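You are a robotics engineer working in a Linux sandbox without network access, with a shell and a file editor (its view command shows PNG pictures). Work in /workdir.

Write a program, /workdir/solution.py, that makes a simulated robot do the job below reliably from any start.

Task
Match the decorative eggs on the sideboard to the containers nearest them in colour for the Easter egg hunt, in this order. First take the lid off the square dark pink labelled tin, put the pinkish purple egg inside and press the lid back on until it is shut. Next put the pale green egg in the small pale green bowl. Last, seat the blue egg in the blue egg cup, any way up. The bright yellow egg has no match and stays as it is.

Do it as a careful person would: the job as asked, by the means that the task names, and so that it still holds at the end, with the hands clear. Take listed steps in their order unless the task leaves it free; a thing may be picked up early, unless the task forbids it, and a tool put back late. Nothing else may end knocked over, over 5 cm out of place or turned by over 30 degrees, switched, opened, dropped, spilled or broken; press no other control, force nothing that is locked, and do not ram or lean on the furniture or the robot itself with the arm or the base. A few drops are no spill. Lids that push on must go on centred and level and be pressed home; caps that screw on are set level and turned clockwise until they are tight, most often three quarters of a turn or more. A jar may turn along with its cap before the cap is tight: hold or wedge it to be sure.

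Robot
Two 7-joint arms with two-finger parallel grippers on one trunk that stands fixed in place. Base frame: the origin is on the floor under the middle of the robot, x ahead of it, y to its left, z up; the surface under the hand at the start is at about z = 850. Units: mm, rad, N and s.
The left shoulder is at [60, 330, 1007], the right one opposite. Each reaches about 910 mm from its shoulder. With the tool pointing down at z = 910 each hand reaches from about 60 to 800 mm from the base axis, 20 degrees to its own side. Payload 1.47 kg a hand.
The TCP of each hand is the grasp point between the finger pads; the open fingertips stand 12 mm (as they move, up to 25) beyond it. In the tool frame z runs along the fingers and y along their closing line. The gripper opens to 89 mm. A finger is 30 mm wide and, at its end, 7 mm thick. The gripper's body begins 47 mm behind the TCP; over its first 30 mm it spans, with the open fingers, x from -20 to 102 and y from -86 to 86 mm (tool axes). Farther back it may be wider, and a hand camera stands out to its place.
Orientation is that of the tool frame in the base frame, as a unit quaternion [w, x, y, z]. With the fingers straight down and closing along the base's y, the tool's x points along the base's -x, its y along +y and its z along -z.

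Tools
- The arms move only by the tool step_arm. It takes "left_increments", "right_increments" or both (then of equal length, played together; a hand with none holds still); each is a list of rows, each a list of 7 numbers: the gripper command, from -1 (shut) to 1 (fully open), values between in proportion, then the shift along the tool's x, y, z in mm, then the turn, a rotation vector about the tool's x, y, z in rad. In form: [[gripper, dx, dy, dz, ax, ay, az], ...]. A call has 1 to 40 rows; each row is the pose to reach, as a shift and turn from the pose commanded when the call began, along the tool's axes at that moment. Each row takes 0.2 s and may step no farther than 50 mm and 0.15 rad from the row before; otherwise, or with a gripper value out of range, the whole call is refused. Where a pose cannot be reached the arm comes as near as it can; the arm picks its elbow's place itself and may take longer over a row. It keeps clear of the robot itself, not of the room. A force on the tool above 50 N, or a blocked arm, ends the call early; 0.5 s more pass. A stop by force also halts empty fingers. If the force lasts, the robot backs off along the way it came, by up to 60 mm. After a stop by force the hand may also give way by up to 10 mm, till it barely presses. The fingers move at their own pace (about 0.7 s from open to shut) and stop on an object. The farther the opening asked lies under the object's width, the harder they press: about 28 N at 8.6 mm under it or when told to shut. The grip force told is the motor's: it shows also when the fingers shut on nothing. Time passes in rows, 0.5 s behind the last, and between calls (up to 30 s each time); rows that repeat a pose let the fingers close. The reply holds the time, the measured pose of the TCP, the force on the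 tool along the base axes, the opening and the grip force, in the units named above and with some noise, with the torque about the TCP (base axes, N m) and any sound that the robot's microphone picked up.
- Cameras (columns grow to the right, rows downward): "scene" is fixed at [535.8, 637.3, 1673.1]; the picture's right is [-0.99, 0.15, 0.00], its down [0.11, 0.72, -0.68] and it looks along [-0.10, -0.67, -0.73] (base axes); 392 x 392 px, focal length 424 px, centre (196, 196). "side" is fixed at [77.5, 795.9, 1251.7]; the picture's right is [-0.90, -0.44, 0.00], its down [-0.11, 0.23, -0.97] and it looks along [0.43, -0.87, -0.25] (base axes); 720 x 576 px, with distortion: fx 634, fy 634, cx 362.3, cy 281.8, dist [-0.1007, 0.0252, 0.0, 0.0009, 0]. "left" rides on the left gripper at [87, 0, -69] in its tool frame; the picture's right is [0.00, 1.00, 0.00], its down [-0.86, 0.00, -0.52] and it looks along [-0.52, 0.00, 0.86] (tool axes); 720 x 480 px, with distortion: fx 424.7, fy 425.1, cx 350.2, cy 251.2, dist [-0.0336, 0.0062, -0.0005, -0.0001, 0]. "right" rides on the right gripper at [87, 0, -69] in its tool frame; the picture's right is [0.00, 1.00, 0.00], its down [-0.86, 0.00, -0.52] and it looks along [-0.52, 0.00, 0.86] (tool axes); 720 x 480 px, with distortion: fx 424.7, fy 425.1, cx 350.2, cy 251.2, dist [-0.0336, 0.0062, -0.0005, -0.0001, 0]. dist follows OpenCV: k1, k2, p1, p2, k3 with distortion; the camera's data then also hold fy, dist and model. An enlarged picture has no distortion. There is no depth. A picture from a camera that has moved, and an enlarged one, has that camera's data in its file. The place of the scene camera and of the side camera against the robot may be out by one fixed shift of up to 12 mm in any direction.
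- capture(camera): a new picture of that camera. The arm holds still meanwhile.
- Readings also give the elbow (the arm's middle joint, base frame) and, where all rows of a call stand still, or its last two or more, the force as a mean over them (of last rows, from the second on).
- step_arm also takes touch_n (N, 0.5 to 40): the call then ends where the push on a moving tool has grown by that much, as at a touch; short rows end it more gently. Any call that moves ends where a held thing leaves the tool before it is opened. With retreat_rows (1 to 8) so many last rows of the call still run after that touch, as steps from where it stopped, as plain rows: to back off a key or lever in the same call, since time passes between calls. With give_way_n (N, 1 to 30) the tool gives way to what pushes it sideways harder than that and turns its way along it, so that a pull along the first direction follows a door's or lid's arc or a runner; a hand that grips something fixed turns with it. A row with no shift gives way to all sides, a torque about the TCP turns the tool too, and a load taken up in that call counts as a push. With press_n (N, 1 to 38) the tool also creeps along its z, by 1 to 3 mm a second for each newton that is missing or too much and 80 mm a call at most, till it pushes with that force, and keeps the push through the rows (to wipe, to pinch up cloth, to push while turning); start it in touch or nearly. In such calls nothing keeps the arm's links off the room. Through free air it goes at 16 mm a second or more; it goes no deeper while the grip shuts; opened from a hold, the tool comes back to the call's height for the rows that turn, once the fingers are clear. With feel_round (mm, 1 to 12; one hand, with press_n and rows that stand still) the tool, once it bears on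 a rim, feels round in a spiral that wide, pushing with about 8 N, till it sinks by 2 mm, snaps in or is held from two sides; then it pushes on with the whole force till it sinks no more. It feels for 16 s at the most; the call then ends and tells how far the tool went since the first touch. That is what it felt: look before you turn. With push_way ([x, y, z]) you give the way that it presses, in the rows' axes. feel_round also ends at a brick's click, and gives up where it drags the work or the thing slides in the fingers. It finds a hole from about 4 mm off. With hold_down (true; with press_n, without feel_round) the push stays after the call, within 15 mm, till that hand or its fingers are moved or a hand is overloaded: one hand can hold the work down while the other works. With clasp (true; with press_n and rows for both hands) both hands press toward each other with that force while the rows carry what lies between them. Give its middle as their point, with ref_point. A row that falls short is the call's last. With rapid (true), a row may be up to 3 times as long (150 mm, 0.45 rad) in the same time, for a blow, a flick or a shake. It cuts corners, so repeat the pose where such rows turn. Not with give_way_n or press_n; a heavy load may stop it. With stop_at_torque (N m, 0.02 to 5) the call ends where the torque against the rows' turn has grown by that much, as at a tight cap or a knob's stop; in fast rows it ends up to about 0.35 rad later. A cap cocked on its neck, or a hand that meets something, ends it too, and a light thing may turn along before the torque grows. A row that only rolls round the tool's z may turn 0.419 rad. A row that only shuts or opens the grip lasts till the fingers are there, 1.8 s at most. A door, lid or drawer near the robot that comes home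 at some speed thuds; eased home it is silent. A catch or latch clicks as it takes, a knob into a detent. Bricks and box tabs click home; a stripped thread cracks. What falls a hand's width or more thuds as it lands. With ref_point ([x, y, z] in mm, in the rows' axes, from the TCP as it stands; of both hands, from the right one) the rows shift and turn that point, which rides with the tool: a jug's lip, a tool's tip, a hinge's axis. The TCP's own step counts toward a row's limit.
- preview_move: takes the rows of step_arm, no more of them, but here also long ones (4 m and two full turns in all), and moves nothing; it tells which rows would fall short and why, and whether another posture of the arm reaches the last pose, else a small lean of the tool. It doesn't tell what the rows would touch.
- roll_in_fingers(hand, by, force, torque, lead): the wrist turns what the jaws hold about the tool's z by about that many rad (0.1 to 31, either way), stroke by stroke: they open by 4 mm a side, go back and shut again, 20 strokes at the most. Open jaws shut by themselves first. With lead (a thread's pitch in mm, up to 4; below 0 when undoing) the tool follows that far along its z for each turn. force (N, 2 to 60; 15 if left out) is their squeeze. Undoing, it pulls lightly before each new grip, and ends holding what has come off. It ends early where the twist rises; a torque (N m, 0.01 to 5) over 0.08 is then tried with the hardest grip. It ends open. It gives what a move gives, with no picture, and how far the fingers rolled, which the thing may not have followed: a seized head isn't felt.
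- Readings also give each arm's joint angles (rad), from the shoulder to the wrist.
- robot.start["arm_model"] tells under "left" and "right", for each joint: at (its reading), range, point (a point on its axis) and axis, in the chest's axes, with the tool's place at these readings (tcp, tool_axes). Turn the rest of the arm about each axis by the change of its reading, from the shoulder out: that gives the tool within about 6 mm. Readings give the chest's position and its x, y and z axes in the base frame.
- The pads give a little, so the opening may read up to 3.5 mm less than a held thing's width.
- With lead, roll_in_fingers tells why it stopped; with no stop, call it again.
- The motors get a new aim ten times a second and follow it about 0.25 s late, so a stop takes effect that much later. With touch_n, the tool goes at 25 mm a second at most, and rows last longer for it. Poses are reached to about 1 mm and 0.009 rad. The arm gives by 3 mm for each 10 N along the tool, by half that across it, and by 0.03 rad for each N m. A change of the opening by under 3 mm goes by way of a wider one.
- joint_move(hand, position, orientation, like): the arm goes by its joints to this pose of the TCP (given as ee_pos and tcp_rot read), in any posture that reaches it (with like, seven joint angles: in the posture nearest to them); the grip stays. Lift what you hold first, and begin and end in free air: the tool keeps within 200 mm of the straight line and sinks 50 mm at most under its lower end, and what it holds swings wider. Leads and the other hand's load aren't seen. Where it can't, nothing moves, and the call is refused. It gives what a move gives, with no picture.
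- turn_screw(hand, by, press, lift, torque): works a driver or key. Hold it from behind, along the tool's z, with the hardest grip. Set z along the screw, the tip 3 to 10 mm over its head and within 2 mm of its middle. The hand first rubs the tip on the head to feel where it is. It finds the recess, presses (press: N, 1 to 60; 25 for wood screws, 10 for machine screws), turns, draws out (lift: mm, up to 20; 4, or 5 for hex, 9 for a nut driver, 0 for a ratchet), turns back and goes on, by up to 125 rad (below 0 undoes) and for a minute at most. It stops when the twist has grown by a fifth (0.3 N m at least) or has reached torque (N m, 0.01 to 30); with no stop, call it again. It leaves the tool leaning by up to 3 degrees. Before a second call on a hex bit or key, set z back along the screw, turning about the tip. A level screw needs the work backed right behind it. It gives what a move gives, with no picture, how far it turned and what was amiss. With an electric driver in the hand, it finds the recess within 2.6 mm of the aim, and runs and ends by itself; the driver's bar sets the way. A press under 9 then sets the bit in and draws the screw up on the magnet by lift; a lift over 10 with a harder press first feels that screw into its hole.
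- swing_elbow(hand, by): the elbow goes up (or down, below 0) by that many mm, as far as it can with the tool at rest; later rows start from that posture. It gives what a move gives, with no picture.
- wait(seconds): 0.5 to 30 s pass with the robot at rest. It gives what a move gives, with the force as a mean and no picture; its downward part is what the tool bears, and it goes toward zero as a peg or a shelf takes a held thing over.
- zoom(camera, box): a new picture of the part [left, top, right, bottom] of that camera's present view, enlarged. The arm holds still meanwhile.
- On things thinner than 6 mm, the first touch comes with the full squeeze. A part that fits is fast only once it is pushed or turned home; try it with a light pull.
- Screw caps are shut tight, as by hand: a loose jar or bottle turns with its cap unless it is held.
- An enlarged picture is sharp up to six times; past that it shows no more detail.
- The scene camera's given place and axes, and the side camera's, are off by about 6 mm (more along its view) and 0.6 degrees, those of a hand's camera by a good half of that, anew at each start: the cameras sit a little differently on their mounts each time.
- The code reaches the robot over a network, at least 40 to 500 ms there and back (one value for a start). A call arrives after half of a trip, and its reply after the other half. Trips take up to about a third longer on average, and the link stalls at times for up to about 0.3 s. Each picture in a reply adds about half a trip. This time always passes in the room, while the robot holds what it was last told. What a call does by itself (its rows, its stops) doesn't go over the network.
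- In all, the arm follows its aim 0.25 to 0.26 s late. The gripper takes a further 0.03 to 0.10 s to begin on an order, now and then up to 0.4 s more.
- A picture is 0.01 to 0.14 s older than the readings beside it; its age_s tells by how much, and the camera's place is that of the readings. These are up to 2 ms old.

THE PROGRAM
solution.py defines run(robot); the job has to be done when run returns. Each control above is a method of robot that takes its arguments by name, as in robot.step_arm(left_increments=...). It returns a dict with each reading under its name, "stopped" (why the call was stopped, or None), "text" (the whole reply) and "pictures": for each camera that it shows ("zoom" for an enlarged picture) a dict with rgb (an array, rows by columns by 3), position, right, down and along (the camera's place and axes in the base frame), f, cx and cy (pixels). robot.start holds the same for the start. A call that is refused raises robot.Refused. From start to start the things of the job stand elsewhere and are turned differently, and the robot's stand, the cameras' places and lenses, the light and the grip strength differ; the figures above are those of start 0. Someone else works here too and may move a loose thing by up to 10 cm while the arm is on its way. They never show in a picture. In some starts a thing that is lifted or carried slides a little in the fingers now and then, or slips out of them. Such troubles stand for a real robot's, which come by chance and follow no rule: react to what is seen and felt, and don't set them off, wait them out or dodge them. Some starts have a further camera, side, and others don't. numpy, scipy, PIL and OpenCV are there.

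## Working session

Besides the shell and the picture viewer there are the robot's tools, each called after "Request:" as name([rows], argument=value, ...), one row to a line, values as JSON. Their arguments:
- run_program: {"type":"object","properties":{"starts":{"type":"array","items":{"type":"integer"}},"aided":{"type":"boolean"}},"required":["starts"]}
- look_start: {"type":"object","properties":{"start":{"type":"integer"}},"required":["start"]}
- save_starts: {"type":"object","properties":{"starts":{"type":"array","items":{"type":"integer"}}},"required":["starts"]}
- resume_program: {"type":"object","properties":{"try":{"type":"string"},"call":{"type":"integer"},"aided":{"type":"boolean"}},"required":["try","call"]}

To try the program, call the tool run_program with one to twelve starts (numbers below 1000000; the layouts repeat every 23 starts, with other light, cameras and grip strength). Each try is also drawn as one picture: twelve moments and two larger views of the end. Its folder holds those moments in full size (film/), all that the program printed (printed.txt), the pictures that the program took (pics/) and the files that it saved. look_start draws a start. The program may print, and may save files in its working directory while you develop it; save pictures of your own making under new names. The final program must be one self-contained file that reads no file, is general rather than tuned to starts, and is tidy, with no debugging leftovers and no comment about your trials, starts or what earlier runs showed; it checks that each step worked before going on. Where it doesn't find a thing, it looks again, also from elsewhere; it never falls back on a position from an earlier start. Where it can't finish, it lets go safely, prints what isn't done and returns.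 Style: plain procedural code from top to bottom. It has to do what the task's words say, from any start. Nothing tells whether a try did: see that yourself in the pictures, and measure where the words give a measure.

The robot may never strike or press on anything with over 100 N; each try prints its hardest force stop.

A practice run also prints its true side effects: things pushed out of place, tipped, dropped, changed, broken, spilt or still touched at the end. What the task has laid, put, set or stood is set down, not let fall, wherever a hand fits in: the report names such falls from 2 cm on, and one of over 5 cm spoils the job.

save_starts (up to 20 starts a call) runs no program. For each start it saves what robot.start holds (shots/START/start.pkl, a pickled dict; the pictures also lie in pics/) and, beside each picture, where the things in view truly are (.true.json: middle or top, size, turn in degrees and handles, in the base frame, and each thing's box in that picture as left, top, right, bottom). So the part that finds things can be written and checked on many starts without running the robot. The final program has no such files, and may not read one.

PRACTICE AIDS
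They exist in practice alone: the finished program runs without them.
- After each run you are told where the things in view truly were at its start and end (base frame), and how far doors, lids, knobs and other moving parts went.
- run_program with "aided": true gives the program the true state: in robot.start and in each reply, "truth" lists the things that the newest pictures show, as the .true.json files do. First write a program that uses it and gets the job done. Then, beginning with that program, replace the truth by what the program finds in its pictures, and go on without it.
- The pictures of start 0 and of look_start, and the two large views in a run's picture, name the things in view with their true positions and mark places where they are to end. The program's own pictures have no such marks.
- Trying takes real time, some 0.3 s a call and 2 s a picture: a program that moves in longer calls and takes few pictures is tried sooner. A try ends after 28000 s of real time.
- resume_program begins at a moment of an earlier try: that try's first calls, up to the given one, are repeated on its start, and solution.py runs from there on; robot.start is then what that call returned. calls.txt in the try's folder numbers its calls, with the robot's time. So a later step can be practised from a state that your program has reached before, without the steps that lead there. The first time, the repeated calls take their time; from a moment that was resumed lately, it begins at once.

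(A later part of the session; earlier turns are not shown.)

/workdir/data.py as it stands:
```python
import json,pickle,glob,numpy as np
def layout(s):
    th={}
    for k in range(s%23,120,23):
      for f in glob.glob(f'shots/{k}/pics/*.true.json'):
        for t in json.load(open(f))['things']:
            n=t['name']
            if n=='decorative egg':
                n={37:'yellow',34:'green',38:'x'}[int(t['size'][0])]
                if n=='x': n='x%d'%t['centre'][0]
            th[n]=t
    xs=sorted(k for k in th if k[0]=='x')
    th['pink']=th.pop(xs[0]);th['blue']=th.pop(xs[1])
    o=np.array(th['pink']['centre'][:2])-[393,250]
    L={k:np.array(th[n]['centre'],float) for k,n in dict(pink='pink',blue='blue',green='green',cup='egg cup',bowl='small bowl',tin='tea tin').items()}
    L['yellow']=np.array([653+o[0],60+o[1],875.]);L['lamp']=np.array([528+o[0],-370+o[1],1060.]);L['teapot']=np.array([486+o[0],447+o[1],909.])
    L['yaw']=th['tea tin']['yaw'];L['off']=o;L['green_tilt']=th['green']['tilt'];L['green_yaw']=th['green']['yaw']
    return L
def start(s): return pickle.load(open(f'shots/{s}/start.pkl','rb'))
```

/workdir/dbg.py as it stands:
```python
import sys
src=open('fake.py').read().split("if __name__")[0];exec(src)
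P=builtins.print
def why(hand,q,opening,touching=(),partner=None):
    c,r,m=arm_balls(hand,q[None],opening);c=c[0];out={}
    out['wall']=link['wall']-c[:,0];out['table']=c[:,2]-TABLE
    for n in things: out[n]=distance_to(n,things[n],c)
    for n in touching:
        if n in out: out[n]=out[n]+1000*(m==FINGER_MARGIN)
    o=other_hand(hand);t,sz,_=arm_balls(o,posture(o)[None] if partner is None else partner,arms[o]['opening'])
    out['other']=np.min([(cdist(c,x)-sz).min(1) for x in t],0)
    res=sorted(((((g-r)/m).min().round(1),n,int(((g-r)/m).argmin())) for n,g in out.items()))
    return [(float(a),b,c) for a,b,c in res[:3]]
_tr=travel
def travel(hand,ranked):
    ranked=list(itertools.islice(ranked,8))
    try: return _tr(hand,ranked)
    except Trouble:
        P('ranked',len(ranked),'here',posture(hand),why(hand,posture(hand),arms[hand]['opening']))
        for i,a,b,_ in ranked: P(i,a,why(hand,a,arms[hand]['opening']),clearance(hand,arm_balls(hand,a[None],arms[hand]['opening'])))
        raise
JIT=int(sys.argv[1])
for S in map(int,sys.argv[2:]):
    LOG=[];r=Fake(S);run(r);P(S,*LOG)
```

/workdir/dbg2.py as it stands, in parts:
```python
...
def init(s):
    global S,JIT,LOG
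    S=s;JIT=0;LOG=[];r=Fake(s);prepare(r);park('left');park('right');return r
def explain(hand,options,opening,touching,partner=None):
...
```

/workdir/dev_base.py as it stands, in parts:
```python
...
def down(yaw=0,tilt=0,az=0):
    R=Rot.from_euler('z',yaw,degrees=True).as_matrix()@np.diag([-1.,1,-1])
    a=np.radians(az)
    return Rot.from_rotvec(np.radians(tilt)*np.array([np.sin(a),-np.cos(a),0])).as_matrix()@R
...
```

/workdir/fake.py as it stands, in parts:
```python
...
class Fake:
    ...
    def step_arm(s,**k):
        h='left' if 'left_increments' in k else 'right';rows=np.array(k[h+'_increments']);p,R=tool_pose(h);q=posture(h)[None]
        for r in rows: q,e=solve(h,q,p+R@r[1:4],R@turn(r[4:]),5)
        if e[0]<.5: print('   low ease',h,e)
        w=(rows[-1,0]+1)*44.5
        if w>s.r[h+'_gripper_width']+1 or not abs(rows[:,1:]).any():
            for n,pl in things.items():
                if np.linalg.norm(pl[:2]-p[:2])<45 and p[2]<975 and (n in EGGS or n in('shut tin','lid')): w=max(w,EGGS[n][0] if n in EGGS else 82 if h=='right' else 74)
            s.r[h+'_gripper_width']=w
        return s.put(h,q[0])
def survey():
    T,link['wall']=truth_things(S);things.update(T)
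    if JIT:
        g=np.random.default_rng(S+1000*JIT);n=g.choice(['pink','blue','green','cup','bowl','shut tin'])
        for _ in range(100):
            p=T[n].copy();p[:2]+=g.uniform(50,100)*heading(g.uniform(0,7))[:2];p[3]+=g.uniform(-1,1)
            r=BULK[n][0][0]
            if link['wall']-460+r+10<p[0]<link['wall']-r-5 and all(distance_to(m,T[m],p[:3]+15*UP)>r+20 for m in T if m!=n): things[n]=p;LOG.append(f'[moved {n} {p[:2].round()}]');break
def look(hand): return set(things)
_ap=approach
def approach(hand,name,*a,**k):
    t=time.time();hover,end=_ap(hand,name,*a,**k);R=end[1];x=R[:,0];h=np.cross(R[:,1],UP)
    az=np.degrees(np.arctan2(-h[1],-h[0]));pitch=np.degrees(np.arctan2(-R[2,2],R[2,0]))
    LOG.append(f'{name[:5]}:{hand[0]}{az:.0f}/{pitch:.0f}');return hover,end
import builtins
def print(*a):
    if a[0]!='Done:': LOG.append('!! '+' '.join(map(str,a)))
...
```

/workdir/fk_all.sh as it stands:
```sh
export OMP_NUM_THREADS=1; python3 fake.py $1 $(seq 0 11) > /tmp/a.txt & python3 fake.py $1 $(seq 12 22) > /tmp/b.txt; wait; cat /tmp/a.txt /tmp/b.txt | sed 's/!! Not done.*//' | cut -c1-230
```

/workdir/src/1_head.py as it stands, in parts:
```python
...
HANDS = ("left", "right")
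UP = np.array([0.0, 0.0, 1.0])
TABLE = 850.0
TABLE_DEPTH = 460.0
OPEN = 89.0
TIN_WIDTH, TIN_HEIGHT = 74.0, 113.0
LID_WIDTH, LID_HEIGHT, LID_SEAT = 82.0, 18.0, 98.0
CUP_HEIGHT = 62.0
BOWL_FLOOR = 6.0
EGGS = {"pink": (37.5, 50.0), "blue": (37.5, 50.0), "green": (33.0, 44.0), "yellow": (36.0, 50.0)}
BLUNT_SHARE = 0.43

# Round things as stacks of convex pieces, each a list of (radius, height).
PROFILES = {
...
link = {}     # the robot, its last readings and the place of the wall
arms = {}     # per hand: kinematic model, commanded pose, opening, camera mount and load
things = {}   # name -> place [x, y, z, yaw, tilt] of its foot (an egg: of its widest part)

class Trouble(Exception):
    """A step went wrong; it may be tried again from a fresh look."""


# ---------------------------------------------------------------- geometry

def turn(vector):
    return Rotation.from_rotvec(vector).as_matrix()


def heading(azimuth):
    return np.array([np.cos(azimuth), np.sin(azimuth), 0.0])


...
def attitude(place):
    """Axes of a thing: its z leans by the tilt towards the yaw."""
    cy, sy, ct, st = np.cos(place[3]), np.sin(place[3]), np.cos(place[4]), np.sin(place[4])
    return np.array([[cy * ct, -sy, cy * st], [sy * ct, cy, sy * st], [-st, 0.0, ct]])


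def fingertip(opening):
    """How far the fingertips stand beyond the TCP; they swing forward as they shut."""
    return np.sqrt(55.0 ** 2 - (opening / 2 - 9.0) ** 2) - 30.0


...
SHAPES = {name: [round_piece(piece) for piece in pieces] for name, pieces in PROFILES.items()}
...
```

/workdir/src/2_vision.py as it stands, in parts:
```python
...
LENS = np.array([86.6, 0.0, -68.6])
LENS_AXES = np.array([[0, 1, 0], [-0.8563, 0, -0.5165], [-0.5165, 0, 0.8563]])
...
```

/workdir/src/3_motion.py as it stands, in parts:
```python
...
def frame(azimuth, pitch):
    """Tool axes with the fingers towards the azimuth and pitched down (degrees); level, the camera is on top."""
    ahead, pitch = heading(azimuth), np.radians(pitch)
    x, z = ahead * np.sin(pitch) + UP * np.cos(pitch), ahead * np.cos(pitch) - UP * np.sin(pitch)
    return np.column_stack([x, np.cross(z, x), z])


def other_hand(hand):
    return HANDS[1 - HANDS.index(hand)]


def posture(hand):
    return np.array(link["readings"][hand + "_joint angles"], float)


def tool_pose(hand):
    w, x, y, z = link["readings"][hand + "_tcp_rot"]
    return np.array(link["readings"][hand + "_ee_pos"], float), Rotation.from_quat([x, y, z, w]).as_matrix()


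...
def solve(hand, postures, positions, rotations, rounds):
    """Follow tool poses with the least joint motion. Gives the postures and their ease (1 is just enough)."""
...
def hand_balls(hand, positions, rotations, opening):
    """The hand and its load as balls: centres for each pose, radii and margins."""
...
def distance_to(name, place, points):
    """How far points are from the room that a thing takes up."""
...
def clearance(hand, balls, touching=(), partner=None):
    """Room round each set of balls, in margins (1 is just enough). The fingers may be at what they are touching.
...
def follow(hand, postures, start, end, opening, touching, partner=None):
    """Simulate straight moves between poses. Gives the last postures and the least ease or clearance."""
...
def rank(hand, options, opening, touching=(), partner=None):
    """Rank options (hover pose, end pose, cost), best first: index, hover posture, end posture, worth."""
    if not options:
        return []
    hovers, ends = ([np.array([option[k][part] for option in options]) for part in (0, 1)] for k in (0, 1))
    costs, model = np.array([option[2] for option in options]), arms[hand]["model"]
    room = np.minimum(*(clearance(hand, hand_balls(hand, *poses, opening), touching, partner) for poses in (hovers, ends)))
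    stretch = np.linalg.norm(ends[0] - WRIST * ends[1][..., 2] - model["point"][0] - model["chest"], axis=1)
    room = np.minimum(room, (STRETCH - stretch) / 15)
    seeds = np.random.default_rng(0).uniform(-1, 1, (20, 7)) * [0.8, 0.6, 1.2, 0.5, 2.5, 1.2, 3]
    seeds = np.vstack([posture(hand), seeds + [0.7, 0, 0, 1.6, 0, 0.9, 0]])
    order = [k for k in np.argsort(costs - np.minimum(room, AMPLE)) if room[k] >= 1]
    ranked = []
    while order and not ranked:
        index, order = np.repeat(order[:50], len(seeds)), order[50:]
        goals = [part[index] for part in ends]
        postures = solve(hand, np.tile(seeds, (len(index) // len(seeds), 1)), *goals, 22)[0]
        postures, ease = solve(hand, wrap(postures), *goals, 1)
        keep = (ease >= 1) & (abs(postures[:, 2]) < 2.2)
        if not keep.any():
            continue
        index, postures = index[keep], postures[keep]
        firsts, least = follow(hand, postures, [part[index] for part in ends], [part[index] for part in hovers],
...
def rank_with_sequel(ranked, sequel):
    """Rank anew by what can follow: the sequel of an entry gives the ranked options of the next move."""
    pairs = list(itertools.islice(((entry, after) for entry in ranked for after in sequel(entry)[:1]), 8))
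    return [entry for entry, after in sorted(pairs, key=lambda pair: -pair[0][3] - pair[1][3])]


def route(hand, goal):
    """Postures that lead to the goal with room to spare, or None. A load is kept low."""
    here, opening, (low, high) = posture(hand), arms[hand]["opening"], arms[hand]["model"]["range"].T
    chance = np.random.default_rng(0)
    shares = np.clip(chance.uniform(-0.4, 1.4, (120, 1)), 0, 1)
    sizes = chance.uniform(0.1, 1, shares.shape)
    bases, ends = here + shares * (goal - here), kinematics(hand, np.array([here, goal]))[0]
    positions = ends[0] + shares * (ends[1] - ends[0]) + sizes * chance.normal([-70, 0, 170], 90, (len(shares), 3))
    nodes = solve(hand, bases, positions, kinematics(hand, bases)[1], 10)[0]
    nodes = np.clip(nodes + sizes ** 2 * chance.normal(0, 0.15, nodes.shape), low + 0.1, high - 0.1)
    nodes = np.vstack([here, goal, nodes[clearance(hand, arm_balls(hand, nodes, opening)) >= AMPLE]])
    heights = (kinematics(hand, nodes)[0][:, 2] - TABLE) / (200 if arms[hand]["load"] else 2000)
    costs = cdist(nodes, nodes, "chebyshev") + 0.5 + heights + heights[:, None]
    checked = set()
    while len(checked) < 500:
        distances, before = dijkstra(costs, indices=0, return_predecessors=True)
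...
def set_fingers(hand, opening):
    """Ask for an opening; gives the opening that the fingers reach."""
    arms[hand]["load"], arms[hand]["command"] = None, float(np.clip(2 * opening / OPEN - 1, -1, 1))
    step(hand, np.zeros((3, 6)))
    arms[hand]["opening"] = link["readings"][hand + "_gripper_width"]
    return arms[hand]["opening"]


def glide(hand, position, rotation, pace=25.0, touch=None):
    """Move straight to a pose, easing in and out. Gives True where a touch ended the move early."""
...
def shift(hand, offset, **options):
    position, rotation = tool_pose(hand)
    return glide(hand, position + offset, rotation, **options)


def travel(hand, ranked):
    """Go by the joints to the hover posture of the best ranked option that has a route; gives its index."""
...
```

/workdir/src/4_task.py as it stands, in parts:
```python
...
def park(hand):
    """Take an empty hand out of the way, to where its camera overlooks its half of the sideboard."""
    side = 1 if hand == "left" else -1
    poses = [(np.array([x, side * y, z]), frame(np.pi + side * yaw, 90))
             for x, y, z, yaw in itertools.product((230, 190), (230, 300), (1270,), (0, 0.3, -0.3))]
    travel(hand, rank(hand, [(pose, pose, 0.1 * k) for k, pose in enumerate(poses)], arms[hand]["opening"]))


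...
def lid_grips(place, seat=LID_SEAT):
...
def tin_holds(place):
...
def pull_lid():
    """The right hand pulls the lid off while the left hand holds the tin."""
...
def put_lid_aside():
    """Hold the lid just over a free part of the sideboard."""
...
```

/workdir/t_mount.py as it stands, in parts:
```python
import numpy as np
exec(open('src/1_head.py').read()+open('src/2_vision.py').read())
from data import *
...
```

```bash
cd /workdir; export OMP_NUM_THREADS=1; python3 dbg.py 0 2 6 17 | cut -c1-200; python3 - <<'E' | cut -c1-150
exec(open('dbg2.py').read().split("init(2)")[0])
init(8);G=lid_grips(things['shut tin']);rk=rank('right',G,89,('shut tin','table'));P(len(rk),sorted({int(e[0]) for e in rk}))
H=tin_holds(things['shut tin'])
P([int(e[0]) for e in rank('left',H,89,('shut tin',))])
for i in (6,20):
    e=[e for e in rk if e[0]==i][0];P('right',i,e[2])
    explain('left',H,89,('shut tin',),np.array([e[2],.6*e[2]+.4*e[1]]))
E
```

```text
ranked 5 here [ 0.72 -0.64 -0.08  1.67 -0.05  2.12 -2.51] [(14.3, 'table', 43), (19.3, 'teapot', 43), (26.3, 'other', 30)]
20 [ 1.52  1.03 -0.47  1.2  -1.07  1.34  2.1 ] [(4.0, 'table', 7), (5.3, 'other', 35), (7.5, 'shut tin', 13)] [2.99]
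20 [ 0.96  1.05  0.55  1.18 -1.82  1.81  2.15] [(4.0, 'table', 7), (6.8, 'other', 33), (7.5, 'shut tin', 13)] [3.5]
19 [ 1.57  1.   -0.59  1.22 -0.89  1.23  2.01] [(5.4, 'other', 35), (5.7, 'table', 30), (6.7, 'lamp', 30)] [2.18]
19 [ 0.99  0.97  0.44  1.19 -1.62  1.67  2.13] [(5.7, 'table', 30), (6.7, 'lamp', 30), (6.7, 'other', 35)] [4.02]
10 [ 1.52  0.87 -0.68  1.2  -0.31  1.11 -1.56] [(1.5, 'other', 33), (3.9, 'lamp', 30), (5.7, 'shut tin', 21)] [1.53]
2 shut :r22/90 !! Trying to take the lid off the tin: the left arm has no free way !! Not done: take the lid off the tin; put the pink egg in the tin; press the lid back on; put the green egg in the b
ranked 0 here [ 0.61 -0.21 -0.3   2.12 -0.06  1.22  2.42] [(4.0, 'lamp', 44), (8.1, 'open tin', 30), (16.1, 'table', 55)]
6 shut :r-119/90 !! Trying to take the lid off the tin: the right arm has no free way !! Not done: take the lid off the tin; put the pink egg in the tin; press the lid back on; put the green egg in th
ranked 0 here [ 0.13 -0.67  0.26  2.47  0.17  1.33  2.51] [(6.7, 'lamp', 42), (8.1, 'open tin', 31), (14.1, 'table', 55)]
17 shut :r-127/90 !! Trying to take the lid off the tin: the right arm has no free way !! Not done: take the lid off the tin; put the pink egg in the tin; press the lid back on; put the green egg in t
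42 [0, 1, 2, 3, 4, 5, 6, 7, 8, 9, 14, 15, 16, 17, 18, 19, 20, 23, 24, 25, 26, 27]
[6, 9, 9, 6, 22, 22]
right 6 [-0.55 -0.59  0.76  2.6   1.01  0.73  2.01]
0 -143 25 ease 1.5 min 1.5 [(2.5, 'shut tin', 1), (3.7, 'cup', 40)]
1 -143 15 ease 1.1 min 1.1 [(1.5, 'bowl', 35), (1.6, 'green', 30)]
2 -143 8 ease 0.5 min 0.5 [(0.5, 'green', 30), (1.1, 'yellow', 31)]
3 -143 35 ease 1.9 min 1.9 [(2.3, 'shut tin', 1), (3.8, 'other', 9)]
8 -53 8 ease 4.0 min -0.6 [(-0.6, 'other', 9), (-0.4, 'table', 32)]
16 37 135 ease 2.1 min 1.9 [(1.9, 'shut tin', 1), (2.7, 'table', 9)]
17 37 145 ease 1.8 min 0.2 [(0.2, 'table', 9), (2.6, 'shut tin', 1)]
right 20 [ 0.91  0.31 -0.6   1.71 -0.    1.66 -0.36]
4 -143 135 ease 2.2 min 1.9 [(1.9, 'shut tin', 1), (2.7, 'table', 9)]
5 -143 145 ease 1.7 min 0.2 [(0.2, 'table', 9), (2.6, 'shut tin', 1)]
7 -53 15 ease 0.1 min -0.9 [(-0.9, 'other', 9), (2.5, 'shut tin', 1)]
8 -53 8 ease 4.0 min -0.4 [(-0.4, 'other', 9), (0.3, 'table', 33)]
12 37 25 ease 1.5 min 1.5 [(2.5, 'shut tin', 1), (4.7, 'other', 33)]
13 37 15 ease 1.0 min 0.9 [(2.5, 'shut tin', 1), (3.5, 'table', 7)]
14 37 8 ease 0.5 min 0.5 [(2.7, 'table', 7), (2.8, 'shut tin', 1)]
15 37 35 ease 1.9 min 1.9 [(2.3, 'shut tin', 1), (3.8, 'other', 9)]
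```

```bash
cd /workdir; export OMP_NUM_THREADS=1; python3 - <<'E' | cut -c1-170
exec(open('dbg2.py').read().split("init(2)")[0])
_rk=rank
def rank(hand,options,*a):
    r=_rk(hand,options,*a);P(hand,len(options),len(r),a[0],[options[e[0]][1][0].round() for e in r[:2]] );return r
init(17);pull_lid();park('left');shift('right',25*UP)
try: put_lid_aside()
except Trouble: pass
E
```

```text
left 12 14 88.7 [array([ 230,  230, 1270]), array([ 230,  230, 1270])]
right 12 18 88.6 [array([ 230, -230, 1270]), array([ 230, -230, 1270])]
left 12 14 88.7 [array([ 230,  230, 1270]), array([ 230,  230, 1270])]
right 28 40 89.0 [array([ 322., -199.,  962.]), array([ 322., -199.,  962.])]
left 24 0 89.0 []
left 24 0 89.0 []
left 24 4 89.0 [array([ 298., -181.,  898.]), array([ 298., -181.,  898.])]
left 24 0 89.0 []
left 24 0 89.0 []
left 24 4 89.0 [array([ 298., -181.,  898.]), array([ 298., -181.,  898.])]
left 24 0 89.0 []
left 24 0 89.0 []
left 24 5 89.0 [array([ 332., -186.,  918.]), array([ 332., -186.,  918.])]
left 24 0 89.0 []
left 24 0 89.0 []
left 24 0 89.0 []
left 24 0 89.0 []
left 24 0 89.0 []
left 24 7 89.0 [array([ 332., -186.,  910.]), array([ 332., -186.,  918.])]
left 24 0 89.0 []
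left 24 0 89.0 []
left 24 0 89.0 []
left 24 0 89.0 []
left 24 0 89.0 []
left 24 0 89.0 []
left 24 0 89.0 []
left 24 0 89.0 []
left 24 4 89.0 [array([ 332., -186.,  918.]), array([ 332., -186.,  918.])]
left 24 4 89.0 [array([ 332., -186.,  918.]), array([ 332., -186.,  918.])]
left 24 0 89.0 []
left 24 0 89.0 []
left 24 6 89.0 [array([ 306., -187.,  908.]), array([ 306., -187.,  908.])]
left 24 0 89.0 []
left 24 0 89.0 []
left 24 9 89.0 [array([ 332., -186.,  910.]), array([ 334., -183.,  908.])]
left 24 5 89.0 [array([ 332., -186.,  918.]), array([ 332., -186.,  918.])]
left 12 20 89.0 [array([ 230,  230, 1270]), array([ 230,  230, 1270])]
right 312 22 82.0 [array([ 538., -190.,  878.]), array([ 503., -190.,  878.])]
left 20 0 40 []
left 20 0 40 []
left 20 0 40 []
left 20 0 40 []
left 20 0 40 []
left 20 0 40 []
left 20 0 40 []
left 20 0 40 []
left 20 0 40 []
left 20 0 40 []
left 20 0 40 []
left 20 0 40 []
left 20 0 40 []
left 20 0 40 []
left 20 0 40 []
left 20 0 40 []
left 20 0 40 []
left 20 0 40 []
left 20 0 40 []
left 20 0 40 []
left 20 0 40 []
left 20 0 40 []
ranked 0 here [ 0.13 -0.67  0.26  2.47  0.17  1.33  2.51] [(6.7, 'lamp', 42), (8.1, 'open tin', 31), (14.1, 'table', 55)]
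```

```bash
cd /workdir; cat > src/4_task.py <<'E'


# ---------------------------------------------------------------- ways to look, grip and let go

def viewpoints(point, distance, elevations, azimuths):
    """Options from which a hand camera looks at a point; the first elevation is the best."""
    options = []
    for elevation, azimuth in itertools.product(elevations, azimuths):
        rotation = frame(azimuth, elevation - 31)
        pose = point - rotation @ (LENS + distance * LENS_AXES[2]), rotation
        options.append((pose, pose, abs(elevation - elevations[0]) / 30))
    return options


def finger_drop(rotation, opening):
    """Height of the fingers' lowest corner over the TCP."""
    return fingertip(opening) * rotation[2, 2] - 15 * abs(rotation[2, 0]) - (opening / 2 + 10) * abs(rotation[2, 1])


def lid_grips(place, seat):
    options = []
    for k, pitch, draw in itertools.product(range(4), range(60, 121, 10), (0, 1)):
        rotation = frame(place[3] + k * np.pi / 2, pitch)
        position = place[:3] + (seat + 2 - finger_drop(rotation, LID_WIDTH)) * UP
        hover = position + 65 * UP - 35 * draw * heading(place[3] + k * np.pi / 2)
        options.append(((hover, rotation), (position, rotation), abs(pitch - 90) / 40 + 0.3 * draw))
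    return options


def tin_holds(place):
    options = []
    stances = (25, 20, 58), (15, 16, 60), (8, 16, 68), (35, 25, 52), (135, -30, 48), (145, -27, 58)
    for k, (pitch, short, height) in itertools.product(range(4), stances):
        azimuth = place[3] + k * np.pi / 2
        position, rotation = place[:3] - short * heading(azimuth) + height * UP, frame(azimuth, pitch)
        options.append(((position - 55 * rotation[:, 2], rotation), (position, rotation), 0.5 * (pitch > 90)))
    return options


def lid_releases(hold, place, seat=LID_SEAT):
    """Options that bring a lid, held like this, level and square onto a place."""
    (offset, axes), options = hold, []
    for k, draw in itertools.product(range(4), (0, 1)):
        rotation = turn((place[3] + k * np.pi / 2) * UP) @ axes.T
        position = place[:3] + seat * UP - rotation @ offset
        hover = position + 50 * UP - 35 * draw * np.cross(UP, rotation[:, 1])
        options.append(((hover, rotation), (position, rotation), 0.3 * draw))
    return options


def egg_grips(name, place):
    width, lying = EGGS[name][0], place[4] > 1
    depth, best = {"pink": (7, 90), "green": (12, 75), "blue": (11, 115)}[name]
    options = []
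    for k, pitch, roll in itertools.product(range(24), range(best % 10 + 20, 146, 10), (0, 0.25, -0.25)):
        askew = abs(np.sin(k * np.pi / 12)) * lying
        if name != "blue" or askew < 0.3:
            rotation = frame(place[3] + k * np.pi / 12, pitch) @ turn([roll, 0, 0])
            position = place[:3] - (fingertip(width) - depth) * rotation[:, 2]
            position[2] = max(position[2], TABLE + 3 - finger_drop(rotation, width))
            hover = position - 50 * rotation[:, 2] + 35 * UP
            options.append(((hover, rotation), (position, rotation), 2 * askew + abs(pitch - best) / 60 + 4 * abs(roll)))
    return options


def egg_releases(name, hold, place):
    """Options that leave an egg, held like this, in its container."""
    (offset, axes), width, options = hold, EGGS[name][0], []
    if HOMES[name] == "open tin":
        # The fingers fit into the tin across its corners.
        for k, pitch in itertools.product(range(4), (90, 82, 98, 75, 105)):
            rotation = frame(place[3] + np.pi / 4 + k * np.pi / 2, pitch)
            position = place[:3] + (TIN_HEIGHT - 20) * UP - (4 + abs(pitch - 90) / 3) * rotation[:, 2]
            options.append(((position - 85 * rotation[:, 2], rotation), (position, rotation), abs(pitch - 90) / 10))
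        return options
    for k, pitch in itertools.product(range(24), range(15, 146, 10)):
        rotation = frame(k * np.pi / 12, pitch)
        centre, upright = rotation @ offset, (rotation @ axes)[2, 2]
        if HOMES[name] == "bowl" and 40 < pitch < 120:
            bottom = (SHAPES[name][0] @ (rotation @ axes).T)[:, 2].min() + centre[2]
            height, lift, cost = BOWL_FLOOR - min(bottom, finger_drop(rotation, width)), 80, abs(pitch - 75) / 60
        elif HOMES[name] == "cup" and abs(upright) > 0.95:
            height, lift = CUP_HEIGHT + 1 - finger_drop(rotation, width), 50
            cost = 20 * (1 - abs(upright)) + 0.3 * (upright > 0)
        else:
            continue
        position = place[:3] - centre * [1, 1, 0] + height * UP
        options.append(((position + lift * UP, rotation), (position, rotation), cost))
    return options


def held_like(pose, place):
    """A thing's offset and axes in the tool frame."""
    return pose[1].T @ (place[:3] - pose[0]), pose[1].T @ attitude(place)


# ---------------------------------------------------------------- the job

def park(hand):
    """Take an empty hand out of the way, to where its camera overlooks the sideboard."""
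    side = 1 if hand == "left" else -1
    poses = [(np.array([x, side * y, TABLE + 420]), frame(np.pi + side * yaw, 90))
             for x, y, yaw in itertools.product((230, 190), (230, 300), (0, 0.3, -0.3))]
    if all(np.linalg.norm(tool_pose(hand)[0] - pose[0]) > 10 for pose in poses):
        options = [(pose, pose, 0.1 * k) for k, pose in enumerate(poses)]
        travel(hand, rank(hand, options, arms[hand]["opening"]))


def require(name):
    if name not in things:
        raise Trouble(f"the {title(name)} is nowhere to be seen")
    return things[name]


def approach(hands, name, options_at, opening, sequel=None):
    """Hover at a thing with the handier of these hands, and see it from there.

    Gives the hand, its hover pose and its end pose for where the thing is now. The sequel ranks
    the move that is to follow an option.
    """
    touching = (name, "table")
    for _ in range(5):
        options, ranks = options_at(require(name)), {}
        for hand in hands:
            ranks[hand] = rank(hand, options, opening, touching)
            if sequel:
                ranks[hand] = rank_with_sequel(ranks[hand], lambda entry: sequel(hand, options[entry[0]], entry))
        hand = max(hands, key=lambda each: ranks[each][0][3] if ranks[each] else -np.inf)
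        if not arms[hand]["load"] and abs(arms[hand]["opening"] - opening) > 2:
            set_fingers(hand, opening)
        index = travel(hand, ranks[hand])
        hands = (hand,)
        if name not in look(hand):
            things.pop(name, None)
            continue
        fresh = options_at(things[name])
        if len(fresh) == len(options):
            (hover, end, _), planned = fresh[index], options[index][1]
            if np.linalg.norm(end[0] - planned[0]) < 15 and np.trace(end[1].T @ planned[1]) > 2.9:
                way = [[part[None] for part in pose] for pose in (hover, end)]
                if follow(hand, posture(hand)[None], *way, opening, touching)[1] > 0.5:
                    return hand, hover, end
    raise Trouble(f"the {title(name)} does not stay where it was seen")


def grasp(hand, name, least, most):
    """Shut the fingers on a thing and check its width."""
    if not least < set_fingers(hand, least - 10) < most:
        raise Trouble(f"the fingers missed the {title(name)}")


def holder(name):
    return next((hand for hand in HANDS if arms[hand]["load"] == name), None)


def take_lid(name, seat, sequel):
    """Grip the lid where it sits or lies. Gives the hand and its hover pose."""
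    hand, hover, end = approach(HANDS, name, lambda place: lid_grips(place, seat), OPEN, sequel)
    glide(hand, end[0] + 28 * UP, end[1])
    if glide(hand, *end, touch=4):
        raise Trouble("a finger came down on the lid")
    grasp(hand, "lid", LID_WIDTH - 5, LID_WIDTH + 3)
    return hand, hover


def pull_lid_off():
    """One hand pulls the lid up while the other holds the tin down."""
    def holds_beside(hand, _, entry):
        partner = np.array([entry[2], 0.6 * entry[2] + 0.4 * entry[1]])
        return rank(other_hand(hand), tin_holds(things["shut tin"]), OPEN, ("shut tin",), partner)

    hand, above = take_lid("shut tin", LID_SEAT, holds_beside)
    helper, (position, rotation), holds = other_hand(hand), tool_pose(hand), tin_holds(things["shut tin"])
    raised = solve(hand, posture(hand)[None], position + 24 * UP, rotation, 5)[0][0]
    set_fingers(helper, OPEN)
    hover, end, _ = holds[travel(helper, rank(helper, holds, OPEN, ("shut tin",), np.array([posture(hand), raised])))]
    if glide(helper, *end, touch=4):
        raise Trouble("a finger met the tin")
    grasp(helper, "tin", TIN_WIDTH - 4, TIN_WIDTH + 3)
    things["open tin"] = things.pop("shut tin")
    arms[hand].update(load="lid", hold=held_like(tool_pose(hand), things["open tin"] + [0, 0, LID_SEAT, 0, 0]))
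    shift(hand, 24 * UP, pace=4)
    set_fingers(helper, OPEN)
    glide(helper, *hover)
    park(helper)
    glide(hand, above[0] - 15 * UP, above[1])


def lay_lid_down(hand):
    """Lay the lid on a free part of the sideboard near the tin."""
    tin, options, places = things["open tin"], [], []
    for x, y in itertools.product(link["wall"] - TABLE_DEPTH + np.arange(85, 360, 30), tin[1] + np.arange(-300, 301, 30)):
        room = min(distance_to(name, place, np.array([x, y, TABLE + 15])) for name, place in things.items())
        for place in np.array([[x, y, TABLE, yaw, 0] for yaw in (tin[3], tin[3] + np.pi / 4)]) if room > 70 else ():
            for hover, end, _ in lid_releases(arms[hand]["hold"], place, 0)[::2]:
                options.append((hover, end, np.hypot(x - tin[0], y - tin[1]) / 100 + max(0, 120 - room) / 15))
                places.append(place)
    index = travel(hand, rank(hand, options, OPEN, ("table",)))
    hover, end, _ = options[index]
    glide(hand, end[0] + 10 * UP, end[1])
    glide(hand, end[0] - 6 * UP, end[1], pace=3, touch=2)
    set_fingers(hand, OPEN)
    things["lid"] = places[index]
    glide(hand, *hover)
    look(hand)
    park(hand)


def open_tin():
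    if "open tin" not in things:
        pull_lid_off()
    if holder("lid"):
        lay_lid_down(holder("lid"))


def move_egg(name):
    """Pick an egg up and set it in its container."""
    (width, length), home = EGGS[name], HOMES[name]

    def releases_after(hand, option, _):
        return rank(hand, egg_releases(name, held_like(option[1], things[name]), things[home]), width, (home, "table"))

    hand = holder(name)
    if not hand:
        require(home)
        hand, hover, end = approach(HANDS, name, lambda place: egg_grips(name, place), width + 24, releases_after)
        glide(hand, (hover[0] + end[0]) / 2, end[1])
        if glide(hand, *end, touch=3):
            raise Trouble(f"a finger met something at the {title(name)}")
        grasp(hand, name, width - 5, length + 3)
        arms[hand].update(load=name, hold=held_like(tool_pose(hand), things.pop(name)))
        glide(hand, *hover)
        look(hand)
    _, hover, end = approach((hand,), home, lambda place: egg_releases(name, arms[hand]["hold"], place), width)
    glide(hand, 0.6 * hover[0] + 0.4 * end[0], end[1])
    if glide(hand, end[0] - 4 * UP * (home == "bowl"), end[1], pace=4, touch=2):
        if tool_pose(hand)[0][2] > end[0][2] + 10:
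            raise Trouble(f"the {title(name)} met the rim of the {home}")
        shift(hand, UP)
    set_fingers(hand, arms[hand]["opening"] + (5 if home == "open tin" else 10))
    glide(hand, *hover)
    look(hand)
    park(hand)


def shut_tin():
    """Pick the lid up and press it home."""
    def releases_after(hand, option, _):
        options = lid_releases(held_like(option[1], things["lid"]), things["open tin"])
        return rank(hand, options, LID_WIDTH, ("open tin",))

    hand = holder("lid")
    if not hand:
        require("open tin")
        hand, hover = take_lid("lid", 0, releases_after)
        arms[hand].update(load="lid", hold=held_like(tool_pose(hand), things.pop("lid")))
        glide(hand, *hover)
        look(hand)
    _, hover, end = approach((hand,), "open tin", lambda place: lid_releases(arms[hand]["hold"], place), LID_WIDTH)
    glide(hand, end[0] + 24 * UP, end[1])
    glide(hand, end[0] - 8 * UP, end[1], pace=2, touch=18)
    shift(hand, 3 * UP)
    set_fingers(hand, OPEN)
    things["shut tin"] = things.pop("open tin")
    glide(hand, end[0] + 30 * UP, end[1])
    glide(hand, *hover)
    look(hand)
    park(hand)


def prepare(robot):
    things.clear()
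    link.update(robot=robot, readings=robot.start)
    for hand in HANDS:
        model = {key: np.array(value, float) for key, value in robot.start["arm_model"][hand].items()}
        model["chest"] = np.array(robot.start["chest position"], float)
        chain = np.vstack([model["point"][:1], model["point"], model["tcp"]])
        model["sense"] = np.sign(((chain[2:] - chain[:-2]) * model["axis"]).sum(1))
        arms[hand] = {"model": model, "opening": robot.start[hand + "_gripper_width"], "command": 1.0, "load": None}
    survey()
    for hand in HANDS:
        park(hand)
        look(hand)


def back_off():
    """After trouble, empty hands open and draw back along their fingers."""
    for hand in HANDS:
        position, rotation = tool_pose(hand)
        if position[2] < TABLE + 150:
            if not arms[hand]["load"]:
                set_fingers(hand, min(OPEN, arms[hand]["opening"] + 12))
                glide(hand, position - 50 * rotation[:, 2] + 15 * UP, rotation)


def run(robot):
    prepare(robot)
    steps = [("take the lid off the tin", open_tin),
             ("put the pink egg in the tin", lambda: move_egg("pink")),
             ("press the lid back on", shut_tin),
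             ("put the green egg in the bowl", lambda: move_egg("green")),
             ("seat the blue egg in the egg cup", lambda: move_egg("blue"))]
    for number, (words, action) in enumerate(steps):
        for _ in range(1):
            try:
                action()
                print("Done:", words)
                break
            except (Trouble, robot.Refused) as trouble:
                print(f"Trying to {words}: {trouble}")
                back_off()
        else:
            print("Not done:", "; ".join(words for words, _ in steps[number:]))
            break
E
cat > ed.py <<'E'
def sub(f,a,b):
    s=open(f).read();assert a in s,(f,a);open(f,'w').write(s.replace(a,b))
def between(f,a,b,new):
    s=open(f).read();i=s.index(a);j=s.index(b,i+1) if b else len(s);open(f,'w').write(s[:i]+new+s[j:])
H,V,M,T='src/1_head.py','src/2_vision.py','src/3_motion.py','src/4_task.py'
E
python3 - <<'E'
from ed import *
sub(H,'BLUNT_SHARE = 0.43\n','BLUNT_SHARE = 0.43\nHOMES = {"pink": "open tin", "green": "bowl", "blue": "cup"}\n')
sub(H,'\n\n\nclass Trouble','\nchance = np.random.default_rng(0)\n\n\nclass Trouble')
sub(H,'''# ---------------------------------------------------------------- geometry''','''def title(name):
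    return name + " egg" if name in EGGS else name


# ---------------------------------------------------------------- geometry''')
sub(M,"    chance = np.random.default_rng(0)\n","")
sub(M,"np.random.default_rng(0).uniform(-1, 1, (20, 7)) * [0.8, 0.6, 1.2, 0.5, 2.5, 1.2, 3]","chance.uniform(-1, 1, (30, 7)) * [1.1, 0.8, 1.5, 0.7, 2.8, 1.4, 3]")
sub(M,"order[:50], len(seeds)), order[50:]","order[:40], len(seeds)), order[40:]")
sub(M,"sizes * chance.normal([-70, 0, 170], 90, (len(shares), 3))","sizes * chance.normal(drift, 110, (len(shares), 3))")
sub(M,"    shares = np.clip(chance","    drift = [-60, 60 if hand == \"left\" else -60, 140]\n    shares = np.clip(chance")
sub(M,"(120, 1)","(160, 1)")
sub(M,'''    return [entry for entry, after in sorted(pairs, key=lambda pair: -pair[0][3] - pair[1][3])]''','''    return sorted([(*entry[:3], entry[3] + after[3]) for entry, after in pairs], key=lambda entry: -entry[3])''')
between('fake.py','def approach(','import builtins','''def approach(hands,name,*a,**k):
    hand,hover,end=_ap(hands,name,*a,**k);R=end[1];h=np.cross(R[:,1],UP)
    az=np.degrees(np.arctan2(-h[1],-h[0]));pitch=np.degrees(np.arctan2(-R[2,2],R[2,0]))
    LOG.append(f'{name[:4]}:{hand[0]}{az:.0f}/{pitch:.0f}');return hand,hover,end
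''')
sub('fake.py',"82 if h=='right' else 74","82 if p[2]>950 or n=='lid' else 74")
E
bash fk_all.sh 0
```

```text
0 21s 95 43 shut:r-80/90 pink:l-90/90 open:l-125/90 lid:l-125/90 open:l-170/90 gree:l-60/65 bowl:l-45/75 blue:l-90/115 cup:l-90/25
1 5s 11 5 shut:l-89/100 !! Trying to take the lid off the tin: the right arm has no free way 
2 15s 67 32 shut:r22/90 pink:r-90/90 open:r-113/90 lid:r67/90 open:r112/90 !! Trying to put the green egg in the bowl: the left arm has no free way 
3 20s 94 43 shut:r-83/90 pink:l-90/90 open:l-128/90 lid:r142/90 open:r97/90 gree:l-150/75 bowl:l-105/75 blue:l-90/115 cup:l-120/25
4 19s 96 44 shut:r-93/90 pink:r-90/90 open:r-48/90 lid:r132/90 open:r87/90 gree:l-60/65 bowl:l-30/75 blue:l-90/115 cup:l-60/25
5 16s 97 45 shut:l-8/90 pink:l-90/90 open:l-53/90 lid:l172/100 open:l172/100 gree:l-90/65 bowl:l-60/65 blue:l-90/105 cup:l-0/15
6 19s 92 40 shut:r-119/90 pink:r90/70 open:r106/90 lid:r106/90 open:r61/90 gree:r45/115 bowl:r30/55 blue:l-90/115 cup:l-165/25
7 19s 100 48 shut:r-54/100 pink:r-90/90 open:r-99/90 lid:r126/90 open:r126/90 gree:r15/75 bowl:r45/65 blue:l-75/115 cup:l-165/25
8 22s 92 40 shut:r127/80 pink:r-90/100 open:r-98/90 lid:r127/90 open:r127/90 gree:l-75/75 bowl:l-60/75 blue:l-90/115 cup:l-165/25
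9 24s 96 45 shut:r-27/100 pink:l-90/90 open:l-162/90 lid:r-162/90 open:r153/90 gree:l-120/45 bowl:l-105/75 blue:l-90/115 cup:l-120/25
10 5s 10 4 shut:l-58/90 !! Trying to take the lid off the tin: the right arm has no free way 
11 4s 10 4 shut:l-73/90 !! Trying to take the lid off the tin: the right arm has no free way 
12 24s 99 47 shut:r-49/90 pink:r-90/90 open:r-94/90 lid:r131/90 open:r131/90 gree:l-105/65 bowl:l-90/75 blue:r90/105 cup:r165/15
13 21s 98 46 shut:r-96/90 pink:r-90/90 open:r-51/90 lid:r129/90 open:r84/90 gree:l-135/75 bowl:l-90/75 blue:l-90/115 cup:l-90/25
14 22s 97 45 shut:r-5/100 pink:r-90/90 open:r-50/90 lid:r85/100 open:r85/100 gree:l-45/75 bowl:l-30/75 blue:l-90/115 cup:l-150/25
15 20s 94 42 shut:r-159/90 pink:r-90/90 open:r-114/90 lid:r-24/90 open:r21/90 gree:l-105/75 bowl:l-105/75 blue:l-90/115 cup:l-165/25
16 19s 90 38 shut:r7/90 pink:r-90/90 open:r-128/90 lid:r-173/90 open:r97/90 gree:l-120/75 bowl:l-90/75 blue:l-90/115 cup:l-165/25
17 20s 92 40 shut:r-127/90 pink:r90/70 open:r98/90 lid:r-172/90 open:r143/90 gree:r105/75 bowl:r75/65 blue:l-90/115 cup:l-165/25
18 24s 94 43 shut:l-20/90 pink:l-90/90 open:l-65/90 lid:r160/90 open:r70/90 gree:l-75/65 bowl:l-60/75 blue:l-90/115 cup:l-105/25
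19 20s 93 41 shut:r-111/90 pink:l-90/90 open:l-156/90 lid:l-111/80 open:l-111/80 gree:l-75/65 bowl:l-60/75 blue:l-90/105 cup:l-150/15
20 21s 93 42 shut:r-152/100 pink:l-90/90 open:l-107/90 lid:r163/100 open:r118/100 gree:l-120/75 bowl:l-105/75 blue:l-90/115 cup:l-150/25
21 4s 10 4 shut:l-82/100 !! Trying to take the lid off the tin: the right arm has no free way 
22 18s 97 45 shut:r-24/90 pink:r90/70 open:r111/90 lid:r111/90 open:r156/90 gree:l-105/45 bowl:l-90/75 blue:l90/105 cup:l-15/15
```

```bash
cd /workdir; export OMP_NUM_THREADS=1; python3 dbg.py 0 1 10 | cut -c1-170; python3 - <<'E' | cut -c1-150
exec(open('dbg2.py').read().split("init(2)")[0])
init(2);G=egg_grips('green',things['green'])
ends=[np.array([o[1][p] for o in G]) for p in(0,1)];hov=[np.array([o[0][p] for o in G]) for p in(0,1)]
for op in(57,48):
  c=clearance('left',hand_balls('left',*ends,op),('green','table'));c2=clearance('left',hand_balls('left',*hov,op),('green','table'))
  for i in np.argsort(-c)[:8]:
    R=G[i][1][1];h=np.cross(R[:,1],UP);P(op,i%3,round(np.degrees(np.arctan2(-h[1],-h[0]))),round(np.degrees(np.arctan2(-R[2,2],R[2,0]))),c[i].round(1),c2[i].round(1),np.linalg.norm(ends[0][i]-247*R[:,2]-[60,330,1007]).round())
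E
```

```text
ranked 3 here [ 0.7  -0.64 -0.07  1.67 -0.05  2.12 -2.52] [(14.3, 'other', 30), (14.3, 'table', 43), (16.4, 'lamp', 30)]
6 [ 1.61  0.91 -0.82  1.35 -0.16  1.96  2.29] [(2.5, 'other', 37), (4.7, 'shut tin', 22), (6.1, 'pink', 30)] [2.35]
7 [ 1.58  1.05 -0.8   1.24 -0.22  2.07  2.25] [(3.2, 'pink', 30), (4.5, 'teapot', 31), (4.6, 'blue', 30)] [2.52]
8 [ 1.56  1.14 -0.79  1.15 -0.28  2.16  2.21] [(1.6, 'pink', 31), (3.7, 'blue', 30), (3.8, 'table', 8)] [1.57]
1 shut:l-89/100 !! Trying to take the lid off the tin: the right arm has no free way !! Not done: take the lid off the tin; put the pink egg in the tin; press the lid bac
ranked 3 here [ 1.17 -0.69 -0.24  1.66 -0.18  2.15 -2.26] [(14.0, 'table', 43), (15.1, 'other', 30), (17.6, 'lamp', 30)]
2 [ 1.65  0.58 -0.46  1.92 -0.79  1.73  2.48] [(3.8, 'table', 7), (4.5, 'other', 37), (5.3, 'shut tin', 13)] [2.85]
1 [ 1.68  0.51 -0.51  1.96 -0.75  1.65  2.45] [(3.5, 'other', 36), (4.8, 'shut tin', 13), (5.5, 'table', 7)] [3.35]
17 [ 1.46  0.79 -0.48  1.49  2.65 -1.45  2.23] [(1.7, 'other', 37), (5.0, 'shut tin', 12), (5.6, 'table', 9)] [1.66]
10 shut:l-58/90 !! Trying to take the lid off the tin: the right arm has no free way !! Not done: take the lid off the tin; put the pink egg in the tin; press the lid bac
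57 1 164 116 -0.0 4.0 652.0
57 1 149 116 -0.1 1.8 659.0
57 0 155 105 -0.8 0.9 712.0
57 0 170 105 -0.9 1.3 718.0
57 1 179 116 -1.1 3.4 654.0
57 1 166 105 -1.4 0.0 690.0
57 1 -179 105 -1.5 1.9 686.0
57 1 147 126 -1.5 4.6 619.0
48 1 164 116 -0.0 4.0 652.0
48 1 149 116 -0.1 1.8 659.0
48 1 147 126 -0.6 5.1 619.0
48 0 155 105 -0.8 0.9 712.0
48 0 170 105 -0.9 1.3 718.0
48 2 -50 44 -1.1 1.7 599.0
48 1 179 116 -1.1 3.4 654.0
48 1 166 105 -1.4 0.0 690.0
```

```bash
cd /workdir; export OMP_NUM_THREADS=1; python3 - <<'E' | cut -c1-190
exec(open('dbg2.py').read().split("init(2)")[0])
init(2);pl=things.pop('green');P(things['shut tin'],things['yellow'],pl)
K=list(itertools.product(range(0,360,5),range(20,150,5),(0,.15,-.15,.3,-.3,.45,-.45)))
R=np.array([frame(np.radians(a),p)@turn([r,0,0]) for a,p,r in K]);p=pl[:3]-(fingertip(33)-10)*R[:,:,2]
p[:,2]=np.maximum(p[:,2],[TABLE+3-finger_drop(r,33) for r in R])
for op in(57,46):
  B=hand_balls('left',p,R,op);c=clearance('left',B,('green','table'))
  for sel in([k[2]==0 for k in K],[k[1]<90 for k in K],[True]*len(K)):
   for i in np.argsort(-c+100*~np.array(sel))[:3]:
    g={n:distance_to(n,things[n],B[0][i])-B[1] for n in things};g['wall']=link['wall']-B[0][i][:,0]-B[1]
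    P(op,K[i],c[i].round(1),(p[i,2]+(fingertip(33)-10)*R[i,2,2]-pl[2]).round(1),np.linalg.norm(p[i]-247*R[i,:,2]-[60,330,1007]).round(),[(n,int(v.min()),int(v.argmin())) for n,v in g.items() if v.min()<15])
E
```

```text
[ 564.   -181.    850.      1.95    0.  ] [603.  -40.  871.5   0.    0. ] [ 667.   -141.    866.     -0.17    1.57]
57 (165, 105, 0) -0.5 0.5 715.0 [('shut tin', 0, 3), ('wall', -3, 8)]
57 (160, 105, 0) -0.6 0.5 713.0 [('shut tin', 0, 3), ('wall', -4, 8)]
57 (155, 105, 0) -0.7 0.5 711.0 [('shut tin', 0, 3), ('wall', -5, 8)]
57 (330, 40, -0.45) -1.3 11.7 581.0 [('shut tin', -4, 20), ('yellow', -8, 7), ('wall', -6, 9)]
57 (275, 40, 0.45) -1.3 11.7 565.0 [('shut tin', -3, 20), ('yellow', -8, 8), ('wall', -3, 22)]
57 (275, 45, 0.45) -1.3 12.1 575.0 [('shut tin', -5, 20), ('yellow', 0, 8), ('wall', -3, 22)]
57 (175, 115, 0.45) 1.2 11.9 630.0 [('shut tin', 12, 29), ('wall', 6, 12)]
57 (185, 110, 0.45) 1.2 11.4 639.0 [('shut tin', 8, 9), ('yellow', 13, 20), ('wall', 9, 8)]
57 (180, 115, 0.45) 1.1 11.9 626.0 [('shut tin', 7, 3), ('wall', 9, 12)]
46 (165, 105, 0) -0.5 0.5 715.0 [('shut tin', 0, 3), ('wall', -3, 8)]
46 (160, 105, 0) -0.6 0.5 713.0 [('shut tin', 0, 3), ('wall', -4, 8)]
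46 (155, 105, 0) -0.7 0.5 711.0 [('shut tin', 0, 3), ('wall', -5, 8)]
46 (320, 40, -0.3) -0.8 9.7 587.0 [('shut tin', -1, 20), ('yellow', -5, 7), ('wall', -2, 29)]
46 (275, 45, 0.45) -0.9 12.1 575.0 [('shut tin', -3, 20), ('yellow', 0, 8), ('wall', 0, 22)]
46 (345, 45, -0.45) -1.0 12.1 573.0 [('shut tin', -3, 20), ('yellow', 0, 7), ('wall', -5, 9)]
46 (170, 120, 0.45) 1.3 12.3 617.0 [('shut tin', 9, 29), ('yellow', 14, 9), ('wall', 5, 12)]
46 (175, 115, 0.45) 1.2 11.9 630.0 [('shut tin', 12, 3), ('wall', 7, 12)]
46 (185, 110, 0.45) 1.2 11.4 639.0 [('shut tin', 8, 9), ('wall', 9, 8)]
```

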